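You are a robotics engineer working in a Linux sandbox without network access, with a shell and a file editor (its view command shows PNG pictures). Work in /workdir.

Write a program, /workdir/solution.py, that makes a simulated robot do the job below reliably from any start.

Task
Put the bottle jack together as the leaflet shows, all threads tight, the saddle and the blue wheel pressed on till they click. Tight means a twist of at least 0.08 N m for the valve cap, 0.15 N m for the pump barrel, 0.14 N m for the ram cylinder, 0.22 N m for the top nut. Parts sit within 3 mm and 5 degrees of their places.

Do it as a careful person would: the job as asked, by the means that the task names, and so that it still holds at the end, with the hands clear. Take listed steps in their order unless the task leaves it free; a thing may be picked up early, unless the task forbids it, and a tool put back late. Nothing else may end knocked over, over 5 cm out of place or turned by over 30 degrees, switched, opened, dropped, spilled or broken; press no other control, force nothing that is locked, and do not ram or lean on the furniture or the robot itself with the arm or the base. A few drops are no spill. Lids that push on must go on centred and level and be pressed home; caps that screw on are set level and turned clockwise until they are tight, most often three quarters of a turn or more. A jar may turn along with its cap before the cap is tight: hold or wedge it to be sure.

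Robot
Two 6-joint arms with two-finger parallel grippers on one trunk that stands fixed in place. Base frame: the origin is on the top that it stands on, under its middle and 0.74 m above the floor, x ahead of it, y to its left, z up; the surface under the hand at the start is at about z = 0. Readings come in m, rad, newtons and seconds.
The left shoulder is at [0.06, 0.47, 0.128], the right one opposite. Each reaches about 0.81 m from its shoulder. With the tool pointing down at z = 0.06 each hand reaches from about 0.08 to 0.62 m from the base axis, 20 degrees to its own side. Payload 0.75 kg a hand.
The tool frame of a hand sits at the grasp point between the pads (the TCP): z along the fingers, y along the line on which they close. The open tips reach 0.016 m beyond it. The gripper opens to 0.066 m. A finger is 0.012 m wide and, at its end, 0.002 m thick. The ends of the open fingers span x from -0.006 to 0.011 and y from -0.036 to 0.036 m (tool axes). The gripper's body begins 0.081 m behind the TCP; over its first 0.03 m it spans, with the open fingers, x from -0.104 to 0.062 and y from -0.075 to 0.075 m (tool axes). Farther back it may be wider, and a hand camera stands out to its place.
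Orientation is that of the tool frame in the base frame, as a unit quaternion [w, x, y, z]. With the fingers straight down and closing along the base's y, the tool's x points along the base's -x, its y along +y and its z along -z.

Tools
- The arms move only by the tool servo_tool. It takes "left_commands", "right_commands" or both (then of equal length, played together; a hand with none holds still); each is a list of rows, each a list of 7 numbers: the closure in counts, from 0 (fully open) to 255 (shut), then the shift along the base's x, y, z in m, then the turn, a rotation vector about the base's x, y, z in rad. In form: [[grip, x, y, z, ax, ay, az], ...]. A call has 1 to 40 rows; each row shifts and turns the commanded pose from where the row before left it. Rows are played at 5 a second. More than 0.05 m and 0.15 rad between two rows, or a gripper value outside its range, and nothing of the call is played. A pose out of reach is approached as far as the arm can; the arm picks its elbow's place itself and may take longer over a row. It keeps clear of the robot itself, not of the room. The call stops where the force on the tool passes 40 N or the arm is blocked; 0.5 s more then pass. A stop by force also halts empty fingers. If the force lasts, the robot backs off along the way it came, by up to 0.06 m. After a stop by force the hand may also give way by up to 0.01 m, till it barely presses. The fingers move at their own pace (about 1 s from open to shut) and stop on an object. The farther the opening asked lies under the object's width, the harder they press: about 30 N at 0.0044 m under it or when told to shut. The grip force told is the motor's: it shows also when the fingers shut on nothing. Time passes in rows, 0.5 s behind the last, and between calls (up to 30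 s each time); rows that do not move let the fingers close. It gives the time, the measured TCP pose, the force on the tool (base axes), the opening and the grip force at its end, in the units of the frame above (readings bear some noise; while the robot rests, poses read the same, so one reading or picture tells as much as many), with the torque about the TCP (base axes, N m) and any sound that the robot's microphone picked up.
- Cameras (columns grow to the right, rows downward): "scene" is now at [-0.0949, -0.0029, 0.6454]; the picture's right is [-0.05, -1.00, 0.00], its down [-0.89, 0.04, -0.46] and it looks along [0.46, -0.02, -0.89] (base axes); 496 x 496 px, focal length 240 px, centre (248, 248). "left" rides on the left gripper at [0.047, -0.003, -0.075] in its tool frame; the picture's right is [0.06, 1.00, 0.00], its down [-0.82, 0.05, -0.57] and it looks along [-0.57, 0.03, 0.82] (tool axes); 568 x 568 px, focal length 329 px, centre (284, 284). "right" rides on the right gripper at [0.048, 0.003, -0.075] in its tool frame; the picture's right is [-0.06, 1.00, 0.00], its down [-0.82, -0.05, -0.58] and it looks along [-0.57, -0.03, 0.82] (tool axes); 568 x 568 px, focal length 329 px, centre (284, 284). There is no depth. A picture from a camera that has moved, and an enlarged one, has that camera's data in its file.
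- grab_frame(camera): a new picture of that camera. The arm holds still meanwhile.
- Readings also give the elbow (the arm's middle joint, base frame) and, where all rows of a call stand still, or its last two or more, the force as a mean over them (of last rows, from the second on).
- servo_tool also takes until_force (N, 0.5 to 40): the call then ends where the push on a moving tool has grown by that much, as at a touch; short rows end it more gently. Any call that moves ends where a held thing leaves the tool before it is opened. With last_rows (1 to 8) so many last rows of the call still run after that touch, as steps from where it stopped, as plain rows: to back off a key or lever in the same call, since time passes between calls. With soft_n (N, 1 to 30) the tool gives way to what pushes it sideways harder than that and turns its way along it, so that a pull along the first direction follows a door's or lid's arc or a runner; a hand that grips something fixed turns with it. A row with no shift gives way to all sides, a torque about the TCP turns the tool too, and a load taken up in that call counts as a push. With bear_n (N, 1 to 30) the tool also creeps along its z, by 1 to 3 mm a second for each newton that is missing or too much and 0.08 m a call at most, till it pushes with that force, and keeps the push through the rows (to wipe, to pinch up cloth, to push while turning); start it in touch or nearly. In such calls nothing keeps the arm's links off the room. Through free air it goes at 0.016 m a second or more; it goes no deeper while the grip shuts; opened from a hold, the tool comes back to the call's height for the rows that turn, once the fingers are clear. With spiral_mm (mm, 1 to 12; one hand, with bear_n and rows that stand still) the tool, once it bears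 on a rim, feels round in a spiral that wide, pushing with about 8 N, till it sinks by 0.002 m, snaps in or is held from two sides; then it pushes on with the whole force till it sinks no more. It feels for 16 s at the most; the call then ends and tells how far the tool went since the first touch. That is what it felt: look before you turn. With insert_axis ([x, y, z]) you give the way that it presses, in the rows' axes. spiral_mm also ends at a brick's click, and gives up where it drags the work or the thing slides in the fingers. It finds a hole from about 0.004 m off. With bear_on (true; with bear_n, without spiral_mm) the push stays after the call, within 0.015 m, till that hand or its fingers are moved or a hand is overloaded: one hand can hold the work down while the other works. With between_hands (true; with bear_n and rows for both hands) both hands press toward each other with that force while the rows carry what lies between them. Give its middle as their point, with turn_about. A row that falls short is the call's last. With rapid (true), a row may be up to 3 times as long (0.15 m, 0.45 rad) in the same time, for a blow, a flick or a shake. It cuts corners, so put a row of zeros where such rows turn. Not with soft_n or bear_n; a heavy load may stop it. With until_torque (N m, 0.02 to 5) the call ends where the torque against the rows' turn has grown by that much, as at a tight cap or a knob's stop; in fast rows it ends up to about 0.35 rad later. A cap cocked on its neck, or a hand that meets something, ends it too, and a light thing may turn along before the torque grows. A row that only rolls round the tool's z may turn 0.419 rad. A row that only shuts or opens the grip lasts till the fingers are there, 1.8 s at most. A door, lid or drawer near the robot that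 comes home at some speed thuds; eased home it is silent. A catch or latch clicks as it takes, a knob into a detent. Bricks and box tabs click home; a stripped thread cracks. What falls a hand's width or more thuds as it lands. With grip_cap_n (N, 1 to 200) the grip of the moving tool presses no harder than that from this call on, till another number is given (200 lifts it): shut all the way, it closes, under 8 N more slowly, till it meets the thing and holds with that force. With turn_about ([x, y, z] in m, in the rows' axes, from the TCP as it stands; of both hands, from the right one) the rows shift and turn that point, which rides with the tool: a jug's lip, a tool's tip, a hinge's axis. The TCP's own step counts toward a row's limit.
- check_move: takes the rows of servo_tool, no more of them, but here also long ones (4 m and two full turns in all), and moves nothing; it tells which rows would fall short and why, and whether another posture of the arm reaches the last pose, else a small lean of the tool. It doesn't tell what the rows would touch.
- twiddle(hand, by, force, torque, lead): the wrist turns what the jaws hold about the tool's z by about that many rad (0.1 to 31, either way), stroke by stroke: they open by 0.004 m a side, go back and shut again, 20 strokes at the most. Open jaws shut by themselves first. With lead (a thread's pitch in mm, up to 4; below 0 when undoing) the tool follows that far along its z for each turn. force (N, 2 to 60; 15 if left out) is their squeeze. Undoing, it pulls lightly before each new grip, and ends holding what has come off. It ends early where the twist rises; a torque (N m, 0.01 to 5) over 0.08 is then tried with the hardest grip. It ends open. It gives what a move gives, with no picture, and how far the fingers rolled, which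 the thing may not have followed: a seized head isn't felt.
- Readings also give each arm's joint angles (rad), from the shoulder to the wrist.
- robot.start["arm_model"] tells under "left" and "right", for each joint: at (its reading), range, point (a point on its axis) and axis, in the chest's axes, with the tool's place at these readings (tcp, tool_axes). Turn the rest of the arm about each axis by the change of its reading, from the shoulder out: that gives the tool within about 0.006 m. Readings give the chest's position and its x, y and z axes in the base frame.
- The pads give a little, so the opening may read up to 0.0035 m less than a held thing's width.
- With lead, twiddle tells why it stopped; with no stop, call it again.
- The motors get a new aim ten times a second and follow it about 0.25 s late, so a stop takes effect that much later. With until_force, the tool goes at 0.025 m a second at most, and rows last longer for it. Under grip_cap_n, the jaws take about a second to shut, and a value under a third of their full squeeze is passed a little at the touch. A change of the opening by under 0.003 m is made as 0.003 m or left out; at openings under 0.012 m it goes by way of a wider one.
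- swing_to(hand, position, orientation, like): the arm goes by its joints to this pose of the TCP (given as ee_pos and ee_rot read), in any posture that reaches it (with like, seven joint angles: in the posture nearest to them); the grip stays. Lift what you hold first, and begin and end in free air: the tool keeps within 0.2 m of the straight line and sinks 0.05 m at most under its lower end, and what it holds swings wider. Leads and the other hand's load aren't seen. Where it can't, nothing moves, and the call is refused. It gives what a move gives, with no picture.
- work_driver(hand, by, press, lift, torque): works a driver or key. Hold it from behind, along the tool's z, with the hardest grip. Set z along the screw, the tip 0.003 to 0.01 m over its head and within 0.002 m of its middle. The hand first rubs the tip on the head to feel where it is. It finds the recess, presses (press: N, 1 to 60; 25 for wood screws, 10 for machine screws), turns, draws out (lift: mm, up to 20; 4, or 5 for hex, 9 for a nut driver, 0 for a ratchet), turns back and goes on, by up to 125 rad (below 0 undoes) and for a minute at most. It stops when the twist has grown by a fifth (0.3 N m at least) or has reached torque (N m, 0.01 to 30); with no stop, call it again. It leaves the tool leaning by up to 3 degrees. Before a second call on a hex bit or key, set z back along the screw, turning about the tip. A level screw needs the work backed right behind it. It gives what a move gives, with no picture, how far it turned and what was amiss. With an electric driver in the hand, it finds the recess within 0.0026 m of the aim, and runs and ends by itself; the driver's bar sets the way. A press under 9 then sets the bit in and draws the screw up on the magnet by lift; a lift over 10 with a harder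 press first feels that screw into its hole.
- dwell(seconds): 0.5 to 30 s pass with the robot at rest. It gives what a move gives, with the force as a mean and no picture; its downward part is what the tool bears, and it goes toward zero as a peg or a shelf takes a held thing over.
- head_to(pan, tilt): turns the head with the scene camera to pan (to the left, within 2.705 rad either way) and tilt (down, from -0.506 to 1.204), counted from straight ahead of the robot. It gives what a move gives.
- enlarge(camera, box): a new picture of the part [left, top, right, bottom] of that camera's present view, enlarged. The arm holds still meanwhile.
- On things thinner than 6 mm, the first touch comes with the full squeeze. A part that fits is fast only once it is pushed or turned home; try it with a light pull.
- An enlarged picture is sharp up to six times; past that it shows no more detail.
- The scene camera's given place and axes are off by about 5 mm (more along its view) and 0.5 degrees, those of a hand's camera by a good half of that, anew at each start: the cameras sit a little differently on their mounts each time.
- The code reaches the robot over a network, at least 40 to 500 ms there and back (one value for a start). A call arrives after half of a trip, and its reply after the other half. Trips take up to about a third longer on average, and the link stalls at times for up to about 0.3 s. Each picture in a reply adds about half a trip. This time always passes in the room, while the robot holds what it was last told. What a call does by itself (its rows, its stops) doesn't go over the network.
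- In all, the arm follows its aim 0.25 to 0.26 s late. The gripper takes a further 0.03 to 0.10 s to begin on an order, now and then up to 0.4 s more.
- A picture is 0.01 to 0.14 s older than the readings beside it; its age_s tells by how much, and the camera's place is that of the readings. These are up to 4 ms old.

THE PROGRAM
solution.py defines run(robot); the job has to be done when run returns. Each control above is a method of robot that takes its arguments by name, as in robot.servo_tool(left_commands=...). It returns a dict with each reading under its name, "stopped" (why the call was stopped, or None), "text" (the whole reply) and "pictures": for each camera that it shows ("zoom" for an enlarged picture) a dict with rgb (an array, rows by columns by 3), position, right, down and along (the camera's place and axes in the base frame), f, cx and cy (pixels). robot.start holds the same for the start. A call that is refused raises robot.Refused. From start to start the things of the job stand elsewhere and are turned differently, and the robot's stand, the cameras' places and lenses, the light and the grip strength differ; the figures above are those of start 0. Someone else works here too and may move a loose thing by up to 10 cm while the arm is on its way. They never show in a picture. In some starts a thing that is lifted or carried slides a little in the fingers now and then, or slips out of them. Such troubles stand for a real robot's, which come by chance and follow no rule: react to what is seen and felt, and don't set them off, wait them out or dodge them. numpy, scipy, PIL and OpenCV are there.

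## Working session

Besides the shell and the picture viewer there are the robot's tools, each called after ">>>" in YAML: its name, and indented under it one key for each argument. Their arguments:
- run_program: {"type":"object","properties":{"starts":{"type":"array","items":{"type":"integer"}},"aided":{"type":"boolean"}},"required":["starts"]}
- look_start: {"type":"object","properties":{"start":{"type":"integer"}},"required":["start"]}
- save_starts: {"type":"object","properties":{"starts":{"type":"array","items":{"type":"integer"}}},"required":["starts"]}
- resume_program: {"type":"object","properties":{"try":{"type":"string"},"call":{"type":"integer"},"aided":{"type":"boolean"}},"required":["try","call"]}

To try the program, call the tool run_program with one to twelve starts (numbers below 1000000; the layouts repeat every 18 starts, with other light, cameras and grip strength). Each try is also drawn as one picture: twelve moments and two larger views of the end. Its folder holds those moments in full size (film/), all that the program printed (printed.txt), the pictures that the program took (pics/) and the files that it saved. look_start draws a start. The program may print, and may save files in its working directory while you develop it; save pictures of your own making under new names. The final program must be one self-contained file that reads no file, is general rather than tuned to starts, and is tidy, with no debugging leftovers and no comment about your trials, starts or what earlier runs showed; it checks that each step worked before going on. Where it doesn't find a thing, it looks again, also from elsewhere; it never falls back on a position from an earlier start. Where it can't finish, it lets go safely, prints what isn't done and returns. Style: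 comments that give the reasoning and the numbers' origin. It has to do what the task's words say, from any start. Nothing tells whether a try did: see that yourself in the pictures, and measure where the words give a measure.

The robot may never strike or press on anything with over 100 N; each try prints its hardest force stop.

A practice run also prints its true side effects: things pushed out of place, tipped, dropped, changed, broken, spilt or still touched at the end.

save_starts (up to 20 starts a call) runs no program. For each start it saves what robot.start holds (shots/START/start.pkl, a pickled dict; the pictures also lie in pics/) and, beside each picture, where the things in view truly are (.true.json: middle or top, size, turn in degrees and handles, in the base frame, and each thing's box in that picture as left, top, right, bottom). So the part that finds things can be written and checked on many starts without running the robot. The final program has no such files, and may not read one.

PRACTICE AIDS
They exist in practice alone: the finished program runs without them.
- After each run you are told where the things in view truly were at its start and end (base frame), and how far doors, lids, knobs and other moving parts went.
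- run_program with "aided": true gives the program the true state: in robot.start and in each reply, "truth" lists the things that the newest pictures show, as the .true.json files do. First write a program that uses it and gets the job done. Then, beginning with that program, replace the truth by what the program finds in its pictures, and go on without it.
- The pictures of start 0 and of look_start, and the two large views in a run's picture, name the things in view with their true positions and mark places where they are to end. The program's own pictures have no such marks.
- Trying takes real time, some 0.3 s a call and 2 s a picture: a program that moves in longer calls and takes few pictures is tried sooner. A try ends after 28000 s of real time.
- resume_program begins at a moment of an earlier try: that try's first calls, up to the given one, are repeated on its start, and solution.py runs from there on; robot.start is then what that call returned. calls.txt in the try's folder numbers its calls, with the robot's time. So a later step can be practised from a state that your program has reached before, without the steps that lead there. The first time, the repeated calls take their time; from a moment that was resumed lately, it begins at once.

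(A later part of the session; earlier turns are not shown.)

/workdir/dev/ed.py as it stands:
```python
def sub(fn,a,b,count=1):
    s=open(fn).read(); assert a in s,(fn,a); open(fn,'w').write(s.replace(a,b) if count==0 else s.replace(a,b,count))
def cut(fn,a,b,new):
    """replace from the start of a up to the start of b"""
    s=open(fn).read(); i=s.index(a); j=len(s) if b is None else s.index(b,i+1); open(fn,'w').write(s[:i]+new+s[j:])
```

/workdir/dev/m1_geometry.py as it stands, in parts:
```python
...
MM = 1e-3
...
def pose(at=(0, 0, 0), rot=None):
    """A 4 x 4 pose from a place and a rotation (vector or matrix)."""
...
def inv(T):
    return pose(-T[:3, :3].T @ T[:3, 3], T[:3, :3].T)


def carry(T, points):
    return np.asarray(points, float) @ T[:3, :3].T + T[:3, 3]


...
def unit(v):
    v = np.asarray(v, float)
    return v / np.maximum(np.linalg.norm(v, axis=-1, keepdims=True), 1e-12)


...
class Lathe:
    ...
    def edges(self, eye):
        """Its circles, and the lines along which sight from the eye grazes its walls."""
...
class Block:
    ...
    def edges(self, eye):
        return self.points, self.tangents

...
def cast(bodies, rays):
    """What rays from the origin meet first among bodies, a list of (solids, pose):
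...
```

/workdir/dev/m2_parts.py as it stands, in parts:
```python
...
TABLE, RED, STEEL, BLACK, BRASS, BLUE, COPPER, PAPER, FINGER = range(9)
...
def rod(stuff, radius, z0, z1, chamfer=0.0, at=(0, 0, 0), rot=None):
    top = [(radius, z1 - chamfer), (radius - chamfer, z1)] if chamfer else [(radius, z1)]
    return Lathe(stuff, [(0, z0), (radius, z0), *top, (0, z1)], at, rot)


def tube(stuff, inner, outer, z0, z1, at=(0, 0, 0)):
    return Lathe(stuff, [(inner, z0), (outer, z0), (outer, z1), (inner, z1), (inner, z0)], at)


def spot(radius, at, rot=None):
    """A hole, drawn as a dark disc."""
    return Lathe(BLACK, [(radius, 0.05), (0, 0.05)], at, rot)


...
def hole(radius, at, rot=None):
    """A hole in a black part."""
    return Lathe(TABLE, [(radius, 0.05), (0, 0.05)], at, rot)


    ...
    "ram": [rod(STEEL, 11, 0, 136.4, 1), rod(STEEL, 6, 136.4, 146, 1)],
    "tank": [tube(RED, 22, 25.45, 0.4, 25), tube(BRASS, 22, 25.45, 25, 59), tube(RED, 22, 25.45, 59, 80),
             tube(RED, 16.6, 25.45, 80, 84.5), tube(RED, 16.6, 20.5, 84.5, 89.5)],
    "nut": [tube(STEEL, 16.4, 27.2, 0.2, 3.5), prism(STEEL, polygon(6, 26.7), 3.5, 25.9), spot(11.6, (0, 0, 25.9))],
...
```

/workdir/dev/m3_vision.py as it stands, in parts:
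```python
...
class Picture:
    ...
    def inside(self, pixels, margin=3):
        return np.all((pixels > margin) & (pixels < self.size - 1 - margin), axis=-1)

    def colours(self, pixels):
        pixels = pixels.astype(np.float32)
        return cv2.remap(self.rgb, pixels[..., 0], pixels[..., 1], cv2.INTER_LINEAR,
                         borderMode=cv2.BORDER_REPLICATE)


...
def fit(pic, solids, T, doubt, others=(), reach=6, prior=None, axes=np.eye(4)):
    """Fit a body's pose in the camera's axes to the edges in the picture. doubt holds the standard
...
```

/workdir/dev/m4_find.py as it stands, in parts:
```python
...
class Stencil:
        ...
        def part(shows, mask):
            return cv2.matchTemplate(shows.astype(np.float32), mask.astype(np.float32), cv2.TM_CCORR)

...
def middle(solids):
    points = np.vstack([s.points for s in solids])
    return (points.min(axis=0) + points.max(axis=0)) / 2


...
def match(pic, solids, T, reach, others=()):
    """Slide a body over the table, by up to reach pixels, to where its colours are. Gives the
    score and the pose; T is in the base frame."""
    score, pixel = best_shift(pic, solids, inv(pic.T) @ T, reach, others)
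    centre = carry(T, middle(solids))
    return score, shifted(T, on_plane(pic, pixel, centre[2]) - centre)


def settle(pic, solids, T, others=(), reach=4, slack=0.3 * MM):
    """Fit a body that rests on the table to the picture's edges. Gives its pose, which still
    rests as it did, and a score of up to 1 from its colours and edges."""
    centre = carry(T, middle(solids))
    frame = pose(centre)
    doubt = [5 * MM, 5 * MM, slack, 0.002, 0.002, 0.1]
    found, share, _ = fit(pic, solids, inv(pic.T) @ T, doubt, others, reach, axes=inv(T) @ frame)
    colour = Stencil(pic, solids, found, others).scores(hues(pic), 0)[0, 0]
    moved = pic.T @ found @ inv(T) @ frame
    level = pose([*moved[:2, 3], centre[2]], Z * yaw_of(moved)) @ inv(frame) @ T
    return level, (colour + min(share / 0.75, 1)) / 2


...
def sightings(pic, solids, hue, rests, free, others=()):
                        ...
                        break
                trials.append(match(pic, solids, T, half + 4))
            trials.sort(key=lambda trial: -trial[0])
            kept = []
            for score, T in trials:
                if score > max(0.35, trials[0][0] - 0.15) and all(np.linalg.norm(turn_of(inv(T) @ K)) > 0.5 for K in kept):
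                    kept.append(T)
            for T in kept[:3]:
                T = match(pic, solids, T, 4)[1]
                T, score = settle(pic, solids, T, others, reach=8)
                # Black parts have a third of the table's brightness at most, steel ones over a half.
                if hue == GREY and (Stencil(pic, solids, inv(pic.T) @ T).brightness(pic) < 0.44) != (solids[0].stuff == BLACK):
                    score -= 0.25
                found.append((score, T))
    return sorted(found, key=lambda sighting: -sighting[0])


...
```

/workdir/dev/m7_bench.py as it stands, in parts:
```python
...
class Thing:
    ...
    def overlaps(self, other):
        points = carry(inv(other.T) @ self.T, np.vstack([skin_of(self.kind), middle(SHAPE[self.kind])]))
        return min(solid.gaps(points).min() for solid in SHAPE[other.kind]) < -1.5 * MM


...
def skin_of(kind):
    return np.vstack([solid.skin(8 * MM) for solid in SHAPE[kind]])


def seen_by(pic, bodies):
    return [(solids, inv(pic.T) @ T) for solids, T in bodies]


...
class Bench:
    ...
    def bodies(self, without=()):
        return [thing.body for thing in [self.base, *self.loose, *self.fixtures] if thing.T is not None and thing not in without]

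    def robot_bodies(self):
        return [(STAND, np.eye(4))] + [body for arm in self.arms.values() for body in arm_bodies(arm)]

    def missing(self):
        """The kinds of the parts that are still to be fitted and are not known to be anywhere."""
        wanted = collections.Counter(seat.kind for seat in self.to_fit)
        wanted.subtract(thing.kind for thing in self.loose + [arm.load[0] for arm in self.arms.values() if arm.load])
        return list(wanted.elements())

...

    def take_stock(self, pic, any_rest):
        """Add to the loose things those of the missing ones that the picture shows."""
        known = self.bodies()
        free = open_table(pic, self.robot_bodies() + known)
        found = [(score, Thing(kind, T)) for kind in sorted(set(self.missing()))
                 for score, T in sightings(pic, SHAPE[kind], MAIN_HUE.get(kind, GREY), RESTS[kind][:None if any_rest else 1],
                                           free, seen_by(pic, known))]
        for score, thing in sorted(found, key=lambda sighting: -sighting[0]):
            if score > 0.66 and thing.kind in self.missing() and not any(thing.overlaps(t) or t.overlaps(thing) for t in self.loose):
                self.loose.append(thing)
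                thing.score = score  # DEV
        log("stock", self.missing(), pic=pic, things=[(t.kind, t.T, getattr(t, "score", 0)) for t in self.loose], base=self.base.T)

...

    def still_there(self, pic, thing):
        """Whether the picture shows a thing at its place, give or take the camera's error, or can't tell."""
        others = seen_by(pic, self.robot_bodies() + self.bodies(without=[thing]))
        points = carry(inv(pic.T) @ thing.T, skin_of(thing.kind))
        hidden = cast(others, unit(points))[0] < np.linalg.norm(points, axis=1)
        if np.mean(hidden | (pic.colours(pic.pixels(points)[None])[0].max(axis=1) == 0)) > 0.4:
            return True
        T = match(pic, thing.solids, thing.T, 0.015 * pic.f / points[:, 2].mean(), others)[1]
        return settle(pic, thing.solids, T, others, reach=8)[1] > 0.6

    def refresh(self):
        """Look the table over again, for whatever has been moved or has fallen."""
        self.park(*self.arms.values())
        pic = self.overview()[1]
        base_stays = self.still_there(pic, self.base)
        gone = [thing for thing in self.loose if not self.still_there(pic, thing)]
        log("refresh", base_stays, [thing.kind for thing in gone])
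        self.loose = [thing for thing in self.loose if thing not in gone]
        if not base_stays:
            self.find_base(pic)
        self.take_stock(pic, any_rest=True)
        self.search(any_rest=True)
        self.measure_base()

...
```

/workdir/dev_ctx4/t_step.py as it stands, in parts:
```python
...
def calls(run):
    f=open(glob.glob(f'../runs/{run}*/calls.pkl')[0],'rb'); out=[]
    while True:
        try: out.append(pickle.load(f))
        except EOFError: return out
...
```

View /tmp/a.png

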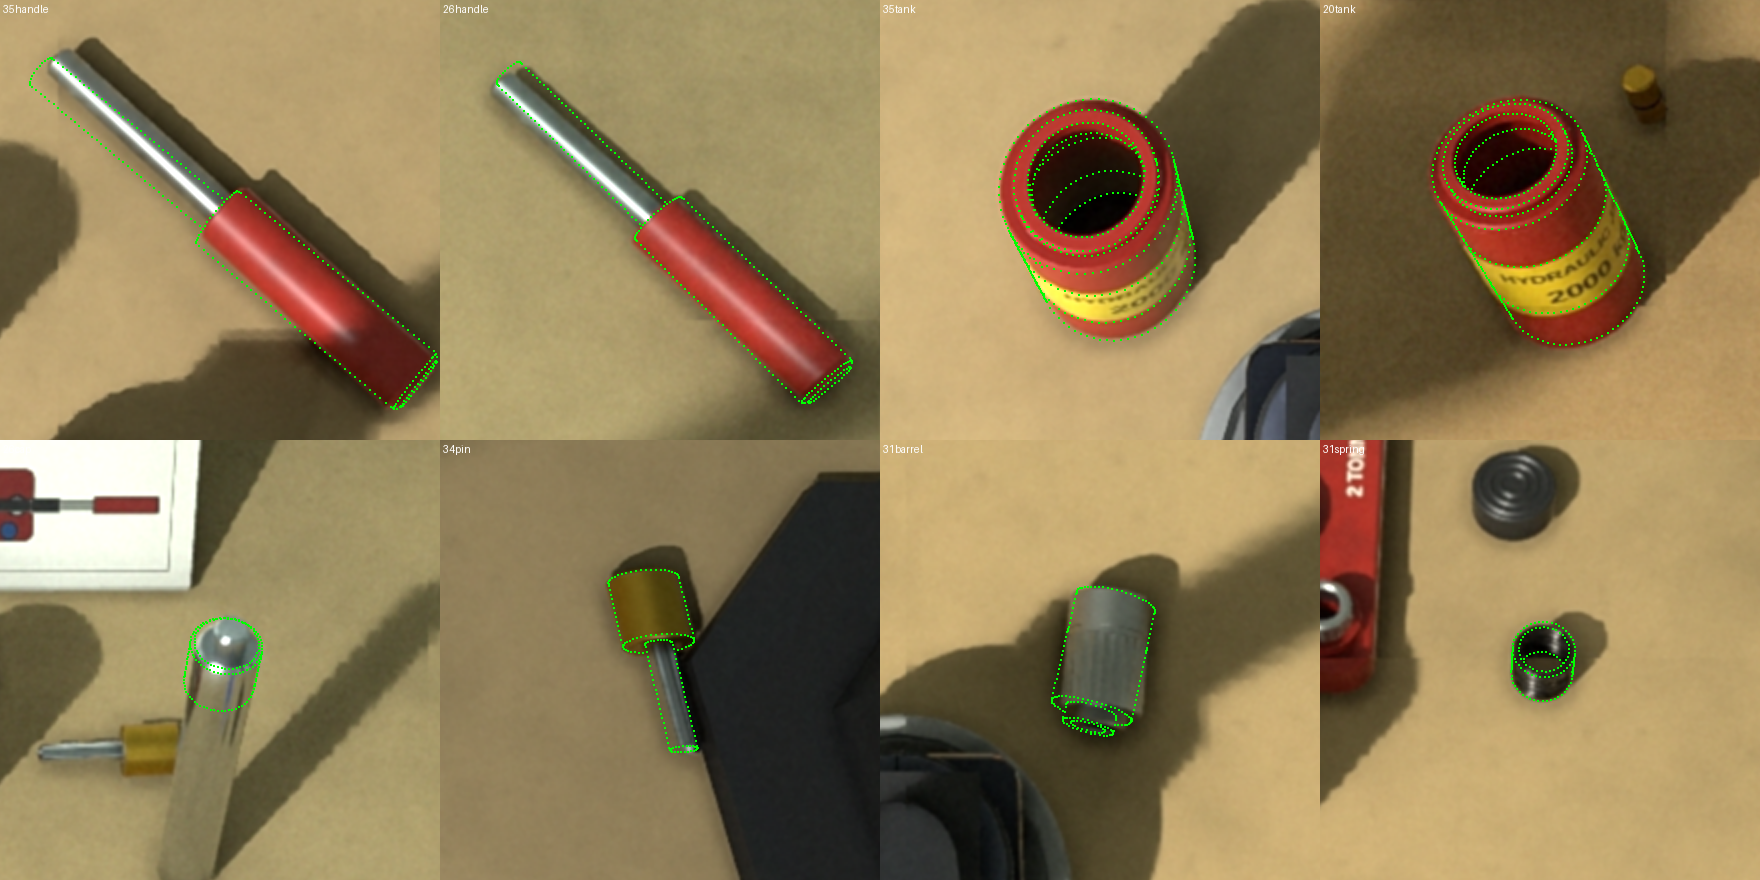

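```bash
cd /workdir/dev && export OMP_NUM_THREADS=1 && grep -h "refind" ../runs/0{28,3}*_start3/log.txt | awk '{print $3,$4}' | sort | uniq | tr '\n' ';'; python3 - <<'F'
from ed import *
sub('m2_parts.py','''    "tank": [tube(RED, 22, 25.45, 0.4, 25), tube(BRASS, 22, 25.45, 25, 59), tube(RED, 22, 25.45, 59, 80),
             tube(RED, 16.6, 25.45, 80, 84.5), tube(RED, 16.6, 20.5, 84.5, 89.5)],''',
'''    "tank": [tube(RED, 22, 25.45, 0.4, 25), rod(BRASS, 25.45, 25, 59), rod(RED, 25.45, 59, 80), hole(16.6, (0, 0, 80)),
             tube(RED, 16.6, 25.45, 80, 84.5), tube(RED, 16.6, 20.5, 84.5, 89.5)],''')
sub('m2_parts.py','''"""A hole in a black part."""''','''"""A hole of no sure colour."""''')
f='m4_find.py'
sub(f,'''def settle(pic, solids, T, others=(), reach=4, slack=0.3 * MM):
    """Fit a body that rests on the table to the picture's edges. Gives its pose, which still
    rests as it did, and a score of up to 1 from its colours and edges."""
    centre = carry(T, middle(solids))
    frame = pose(centre)
    doubt = [5 * MM, 5 * MM, slack, 0.002, 0.002, 0.1]
    found, share, _ = fit(pic, solids, inv(pic.T) @ T, doubt, others, reach, axes=inv(T) @ frame)
''','''def spun(solids, T, angle):
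    """The pose of a body that is turned on the spot."""
    centre = carry(T, middle(solids))
    return pose(centre, Z * angle) @ pose(-centre) @ T


def settle(pic, solids, T, reach, others=()):
    """Fit a body that rests on the table to the picture, within reach pixels: first by its colours, as gleams
    and shadows have edges too. Gives a score of up to 1, and the pose, in which it rests as it did."""
    score, T = match(pic, solids, T, reach, others)
    half = np.abs(carry(pose(rot=T[:3, :3]), np.vstack([s.points for s in solids]) - middle(solids))[:, :2]).max()
    for step in (0.003 / half, -0.003 / half, 0.0015 / half, -0.0015 / half) if abs(T[2, 2]) < 0.5 or half > 0.04 else ():
        for _ in range(5):
            trial = match(pic, solids, spun(solids, T, step), 4, others)
            if trial[0] <= score:
                break
            score, T = trial
    centre = carry(T, middle(solids))
    frame, found = pose(centre), inv(pic.T) @ T
    for reach in (max(6, 2.5 * MM * pic.f / np.linalg.norm(centre - pic.T[:3, 3])), 4):
        found, share, _ = fit(pic, solids, found, [3 * MM, 3 * MM, 0.3 * MM, 0.002, 0.002, 0.1], others, reach,
                              inv(pic.T) @ T, inv(T) @ frame)
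''')
sub(f,"    return level, (colour + min(share / 0.75, 1)) / 2","    return (colour + min(share / 0.75, 1)) / 2, level")
sub(f,'''                T = match(pic, solids, T, 4)[1]
                T, score = settle(pic, solids, T, others, reach=8)
''','''                score, T = settle(pic, solids, T, 4, others)
''')
f='m7_bench.py'
sub(f,'''            if score > 0.66 and thing.kind in self.missing() and not any(thing.overlaps(t) or t.overlaps(thing) for t in self.loose):
''','''            if (score > 0.66 and thing.kind in self.missing() and self.hidden(pic, thing) < 0.6
                    and not any(thing.overlaps(t) or t.overlaps(thing) for t in self.loose)):
''')
cut(f,'    def still_there','    def refresh','''    def still_there(self, pic, thing):
        """Whether the picture shows a thing at its place, give or take the camera's error, or can't tell."""
        others = seen_by(pic, self.robot_bodies() + self.bodies(without=[thing]))
        reach = 0.015 * pic.f / np.linalg.norm(thing.centre - pic.T[:3, 3])
        return self.hidden(pic, thing) > 0.4 or settle(pic, thing.solids, thing.T, reach, others)[0] > 0.6

''')
sub(f,'''    def take_stock(''','''    def hidden(self, pic, thing):
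        """The share of a thing that lies behind others, or outside the picture."""
        points = carry(inv(pic.T) @ thing.T, skin_of(thing.kind))
        far = cast(seen_by(pic, self.robot_bodies() + self.bodies(without=[thing])), unit(points))[0]
        pixels = pic.pixels(points)
        return np.mean((far < np.linalg.norm(points, axis=1)) | ~pic.inside(pixels) | ~pic.colours(pixels[None])[0].any(axis=1))

    def take_stock(''')
F
python3 t_sv5.py 0 & python3 t_sv5.py 1; wait
```

```text
barrel 0.828;barrel 0.933;barrel 0.960;cylinder 0.561;cylinder 0.719;cylinder 0.811;cylinder 0.945;cylinder 0.964;cylinder 0.973;cylinder 0.982;cylinder 0.988;handle 0.988;lever 0.983;lever 0.984;nut 0.883;nut 0.886;nut 0.894;nut 0.896;pin 0.942;plunger 0.892;ram 0.877;saddle 0.909;seal 0.914;seal 0.917;spring 0.828;tank 0.643;wheel 0.911;wheel 0.917;wheel 0.926;22 11 missing ['ram'] bad [] odd [] low [('spring', 0.76)] gone [] 2
20 13 missing [] bad [] odd [] low [('tank', 0.71)] gone [] 2
24 12 missing [] bad [] odd [] low [] gone [] 2
23 11 missing [] bad [] odd [] low [] gone [] 2
26 11 missing [] bad [] odd [] low [('pin', 0.76), ('spring', 0.74), ('cap', 0.7)] gone [] 2
27 13 missing [] bad [] odd [] low [('wheel', 0.74)] gone [] 2
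28 12 missing [] bad [] odd [] low [('seal', 0.73)] gone [] 2
29 13 missing [] bad [] odd [] low [('tank', 0.77)] gone [] 2
31 12 missing ['spring'] bad [] odd [] low [('handle', 0.76)] gone [] 2
33 11 missing [] bad [] odd [] low [('spring', 0.74)] gone [] 2
34 13 missing [] bad [] odd [] low [('pin', 0.75)] gone [] 2
35 14 missing [] bad [] odd [] low [('spring', 0.75)] gone [] 2
```

```bash
cd /workdir && grep -h -o "heard[^|]*" runs/0*/replies.txt | sort | uniq -c; grep -h -i -o "[^|]*snap[^|]*" runs/0*/replies.txt | cut -c1-200 | sort | uniq -c; grep -h -o "stopped[^|]*" runs/0*/replies.txt | sed 's/[-0-9.]\+/N/g' | cut -c1-260 | sort | uniq -c | sort -rn | head -20; python3 - <<'F'
import pickle
f=open('/workdir/runs/038_start3/calls.pkl','rb'); K=set()
while True:
    try: c=pickle.load(f); K|=set(c[3])
    except EOFError: break
print([k for k in K if not k.startswith('right')])
F
grep -h twiddle runs/0{28,34,35}*/log.txt | cut -c1-60,100-230 | sed 's/  */ /g' | tail -12; grep -h "seated" runs/0{28,3}*/log.txt | cut -c1-75 | sed 's/  */ /g' | tail -24
```

```text
      3 heard: snap
      1 heard: snap 
      3  heard: snap
      1  heard: snap 
     16 stopped: the twist at the wrist rose to the torque asked for
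      6 stopped in row N (left hand): the held thing left the tool; the commanded pose is now the measured one
      2 stopped in row N (right hand): the force on the tool passed its limit at N N (the readings are from after the stop); the commanded pose is now the measured one
      2 stopped in row N (right hand): it sank and bears again, or is held from two sides; the commanded pose is now the measured one
      1 stopped in row N (left hand): the force on the tool passed its limit at N N (the readings are from after the stop); the commanded pose is now the measured one
      1 stopped in row N (left hand): the force on the tool changed by as much as was asked; the commanded pose now lies on the row's line, as far along as the tool got
      1 stopped in row N (left hand): it sank and bears again, or is held from two sides; the commanded pose is now the measured one
['left_mean force', 'left_force', 'the left tool went since the first touch', 'left_elbow', 'chest position', 'left_moment', 'stopped', 'taken', 'left_ee_rot', 'left_joint angles', 'head pan, tilt', "left joints allow a turn about the tool's z of", 'chest axes', 'left_ee_pos', 'left_width', 'clock', 'left_grasp_force', 'stopped in row 5 (left hand)']
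[635] twiddle 5 left -1.0 side [0.89 0.56] rot 142 F [ 0.4 02 | strokes: 2
[639] twiddle 6 left -3.3 side [0.45 1.17] rot -27 F [-0.3 12 | strokes: 2 | stopped: the twist at the wrist rose to the torque asked for
[800] twiddle 0 left 8.0 side [2.39 1.42] rot 60 F [-1.65 2 | strokes: 2
[804] twiddle 3.142 left 6.1 side [1.14 1.62] rot 60 F [-0.3.142 | strokes: 2
[809] twiddle 6.284 left 5.1 side [1.24 1.53] rot 60 F [ 0.3.142 | strokes: 2
[815] twiddle 9.426 left 5.5 side [2.26 0.13] rot 60 F [ 0.5.142 | strokes: 2
[821] twiddle 12.568 left 3.7 side [1.53 1.44] rot 60 F [-0.3.142 | strokes: 2
[825] twiddle 15.710 left 2.5 side [1.24 1.05] rot 60 F [-0.3.142 | strokes: 2
[830] twiddle 18.852 left 1.6 side [1.62 1.96] rot 60 F [ 1.3.142 | strokes: 2
[836] twiddle 21.994 left 1.0 side [2.31 1.76] rot 60 F [-1.3.142 | strokes: 2
[841] twiddle 25.136 left 0.1 side [0.05 0.84] rot -102 F [-: 0.122 | strokes: 2 | stopped: the twist at the wrist rose to the torque asked for
[843] twiddle 25.258 left 0.2 side [0.15 0.94] rot -94 F [-0 0.262 | strokes: 2 | stopped: the twist at the wrist rose to the torque asked for
[470] seated barrel 0.672 [-0.02 0.14 0.06 0.1 -0.09 -3.87] [([65.0, 0.
[508] seated seal 0.589 [ 0.32 0.66 4.34 -0.16 -0.19 0.17] [([-403.0, 18
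[522] seated seal 0.521 [ 0.3 0.58 5.11 -0.03 -0.15 -5. ] [([-403.0, 18
[528] seated seal 0.675 [ 0.1 0.73 1.8 0.12 -0.03 0.85] [([-403.0, 18
[643] seated cylinder 0.750 [-0.15 -0.02 -0.62 0.06 -0.07 1.03] [([-27.0,
[680] seated ram 0.702 [-0.03 0.01 0.37 0.02 -0.15 0.92] [([-28.0, 0.0,
[723] seated tank 0.374 [ 0.29 -0.35 0.4 -0.48 0.09 2.76] [([-404.0, 18
[750] seated seal 0.589 [ 0.09 -0.2 1.29 0.12 -0.24 -6.8 ] [([-27.0, -1.
[761] seated seal 0.517 [ 0.09 -0.08 1.61 0.08 -0.07 -2.48] [([-27.0, -1.
[766] seated seal 0.629 [ 0.1 -0.11 1.64 0.11 -0.1 0.18] [([-27.0, 0.0
[846] seated nut 0.432 [ 0.07 -0.74 1.37 0.37 0.05 -3.07] [([-27.0, 0.0,
[858] seated nut 0.740 [-0. -0.41 -0.14 -0.09 -0.18 9.54] [([-27.0, 0.0,
[848] seated nut 0.493 [-0.46 -0.26 1.64 0.14 -0.26 -2.96] [([-27.0, 0.0,
[880] seated wheel 0.759 [-0.08 -0.03 1.17 0.02 -0.19 -2.79] []
[915] seated saddle 0.612 [ 0.36 0.08 0.87 -0.3 0.4 -0.04] [([-27.0, 0
[949] seated spring 0.801 [-0.03 -0.23 -0.42 0.05 -0.46 -0.11] [([66.0, -1
[983] seated plunger 0.799 [-0.11 0.2 -0.12 -0.61 -0.18 -0.08] [([65.0, 0
[1025] seated lever 0.807 [ 0.04 -0.18 2.14 -0.2 0.71 0.28] [([70.0, 0.
[1065] seated pin 0.795 [ 0.16 -0.11 2.23 0.37 0.54 -3.94] [([23.0, -9.0
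[1095] seated handle 0.378 [ 0.02 0.6 -1.67 -0.79 -0.06 4.1 ] [([165.0, 
```

```bash
cd /workdir; ls dev; wc -l dev/m[0-9]*.py
```

```text
ba.py
basefit.pkl
basefit.py
basefit2.py
basefit3.pkl
basefit3.py
build.sh
cal.pkl
devhead.py
dims.txt
ed.py
fing.py
fing2.py
kin.py
kin2.py
layouts.pkl
lib.py
m1_geometry.py
m2_parts.py
m3_vision.py
m4_find.py
m5_arm.py
m6_room.py
m7_bench.py
m8_plan.py
m9_job.py
mk.sh
show.sh
snaps.py
t_cal.py
t_cal2.py
t_cal3.py
t_cal4.py
t_dims.py
t_find.py
t_fric.py
t_hue.py
t_hyst.py
t_plan.py
t_room.py
t_step.py
t_sv.py
t_sv2.py
t_sv3.py
t_sv4.py
t_sv5.py
x_c.py
x_close.py
x_common.py
x_drag.py
x_hook.py
x_probe.py
x_raw.py
x_ring.py
x_step.py
x_steps.py
x_sv.py
  259 dev/m1_geometry.py
  144 dev/m2_parts.py
  135 dev/m3_vision.py
  227 dev/m4_find.py
  189 dev/m5_arm.py
  119 dev/m6_room.py
  344 dev/m7_bench.py
  223 dev/m8_plan.py
  324 dev/m9_job.py
 1964 total
```

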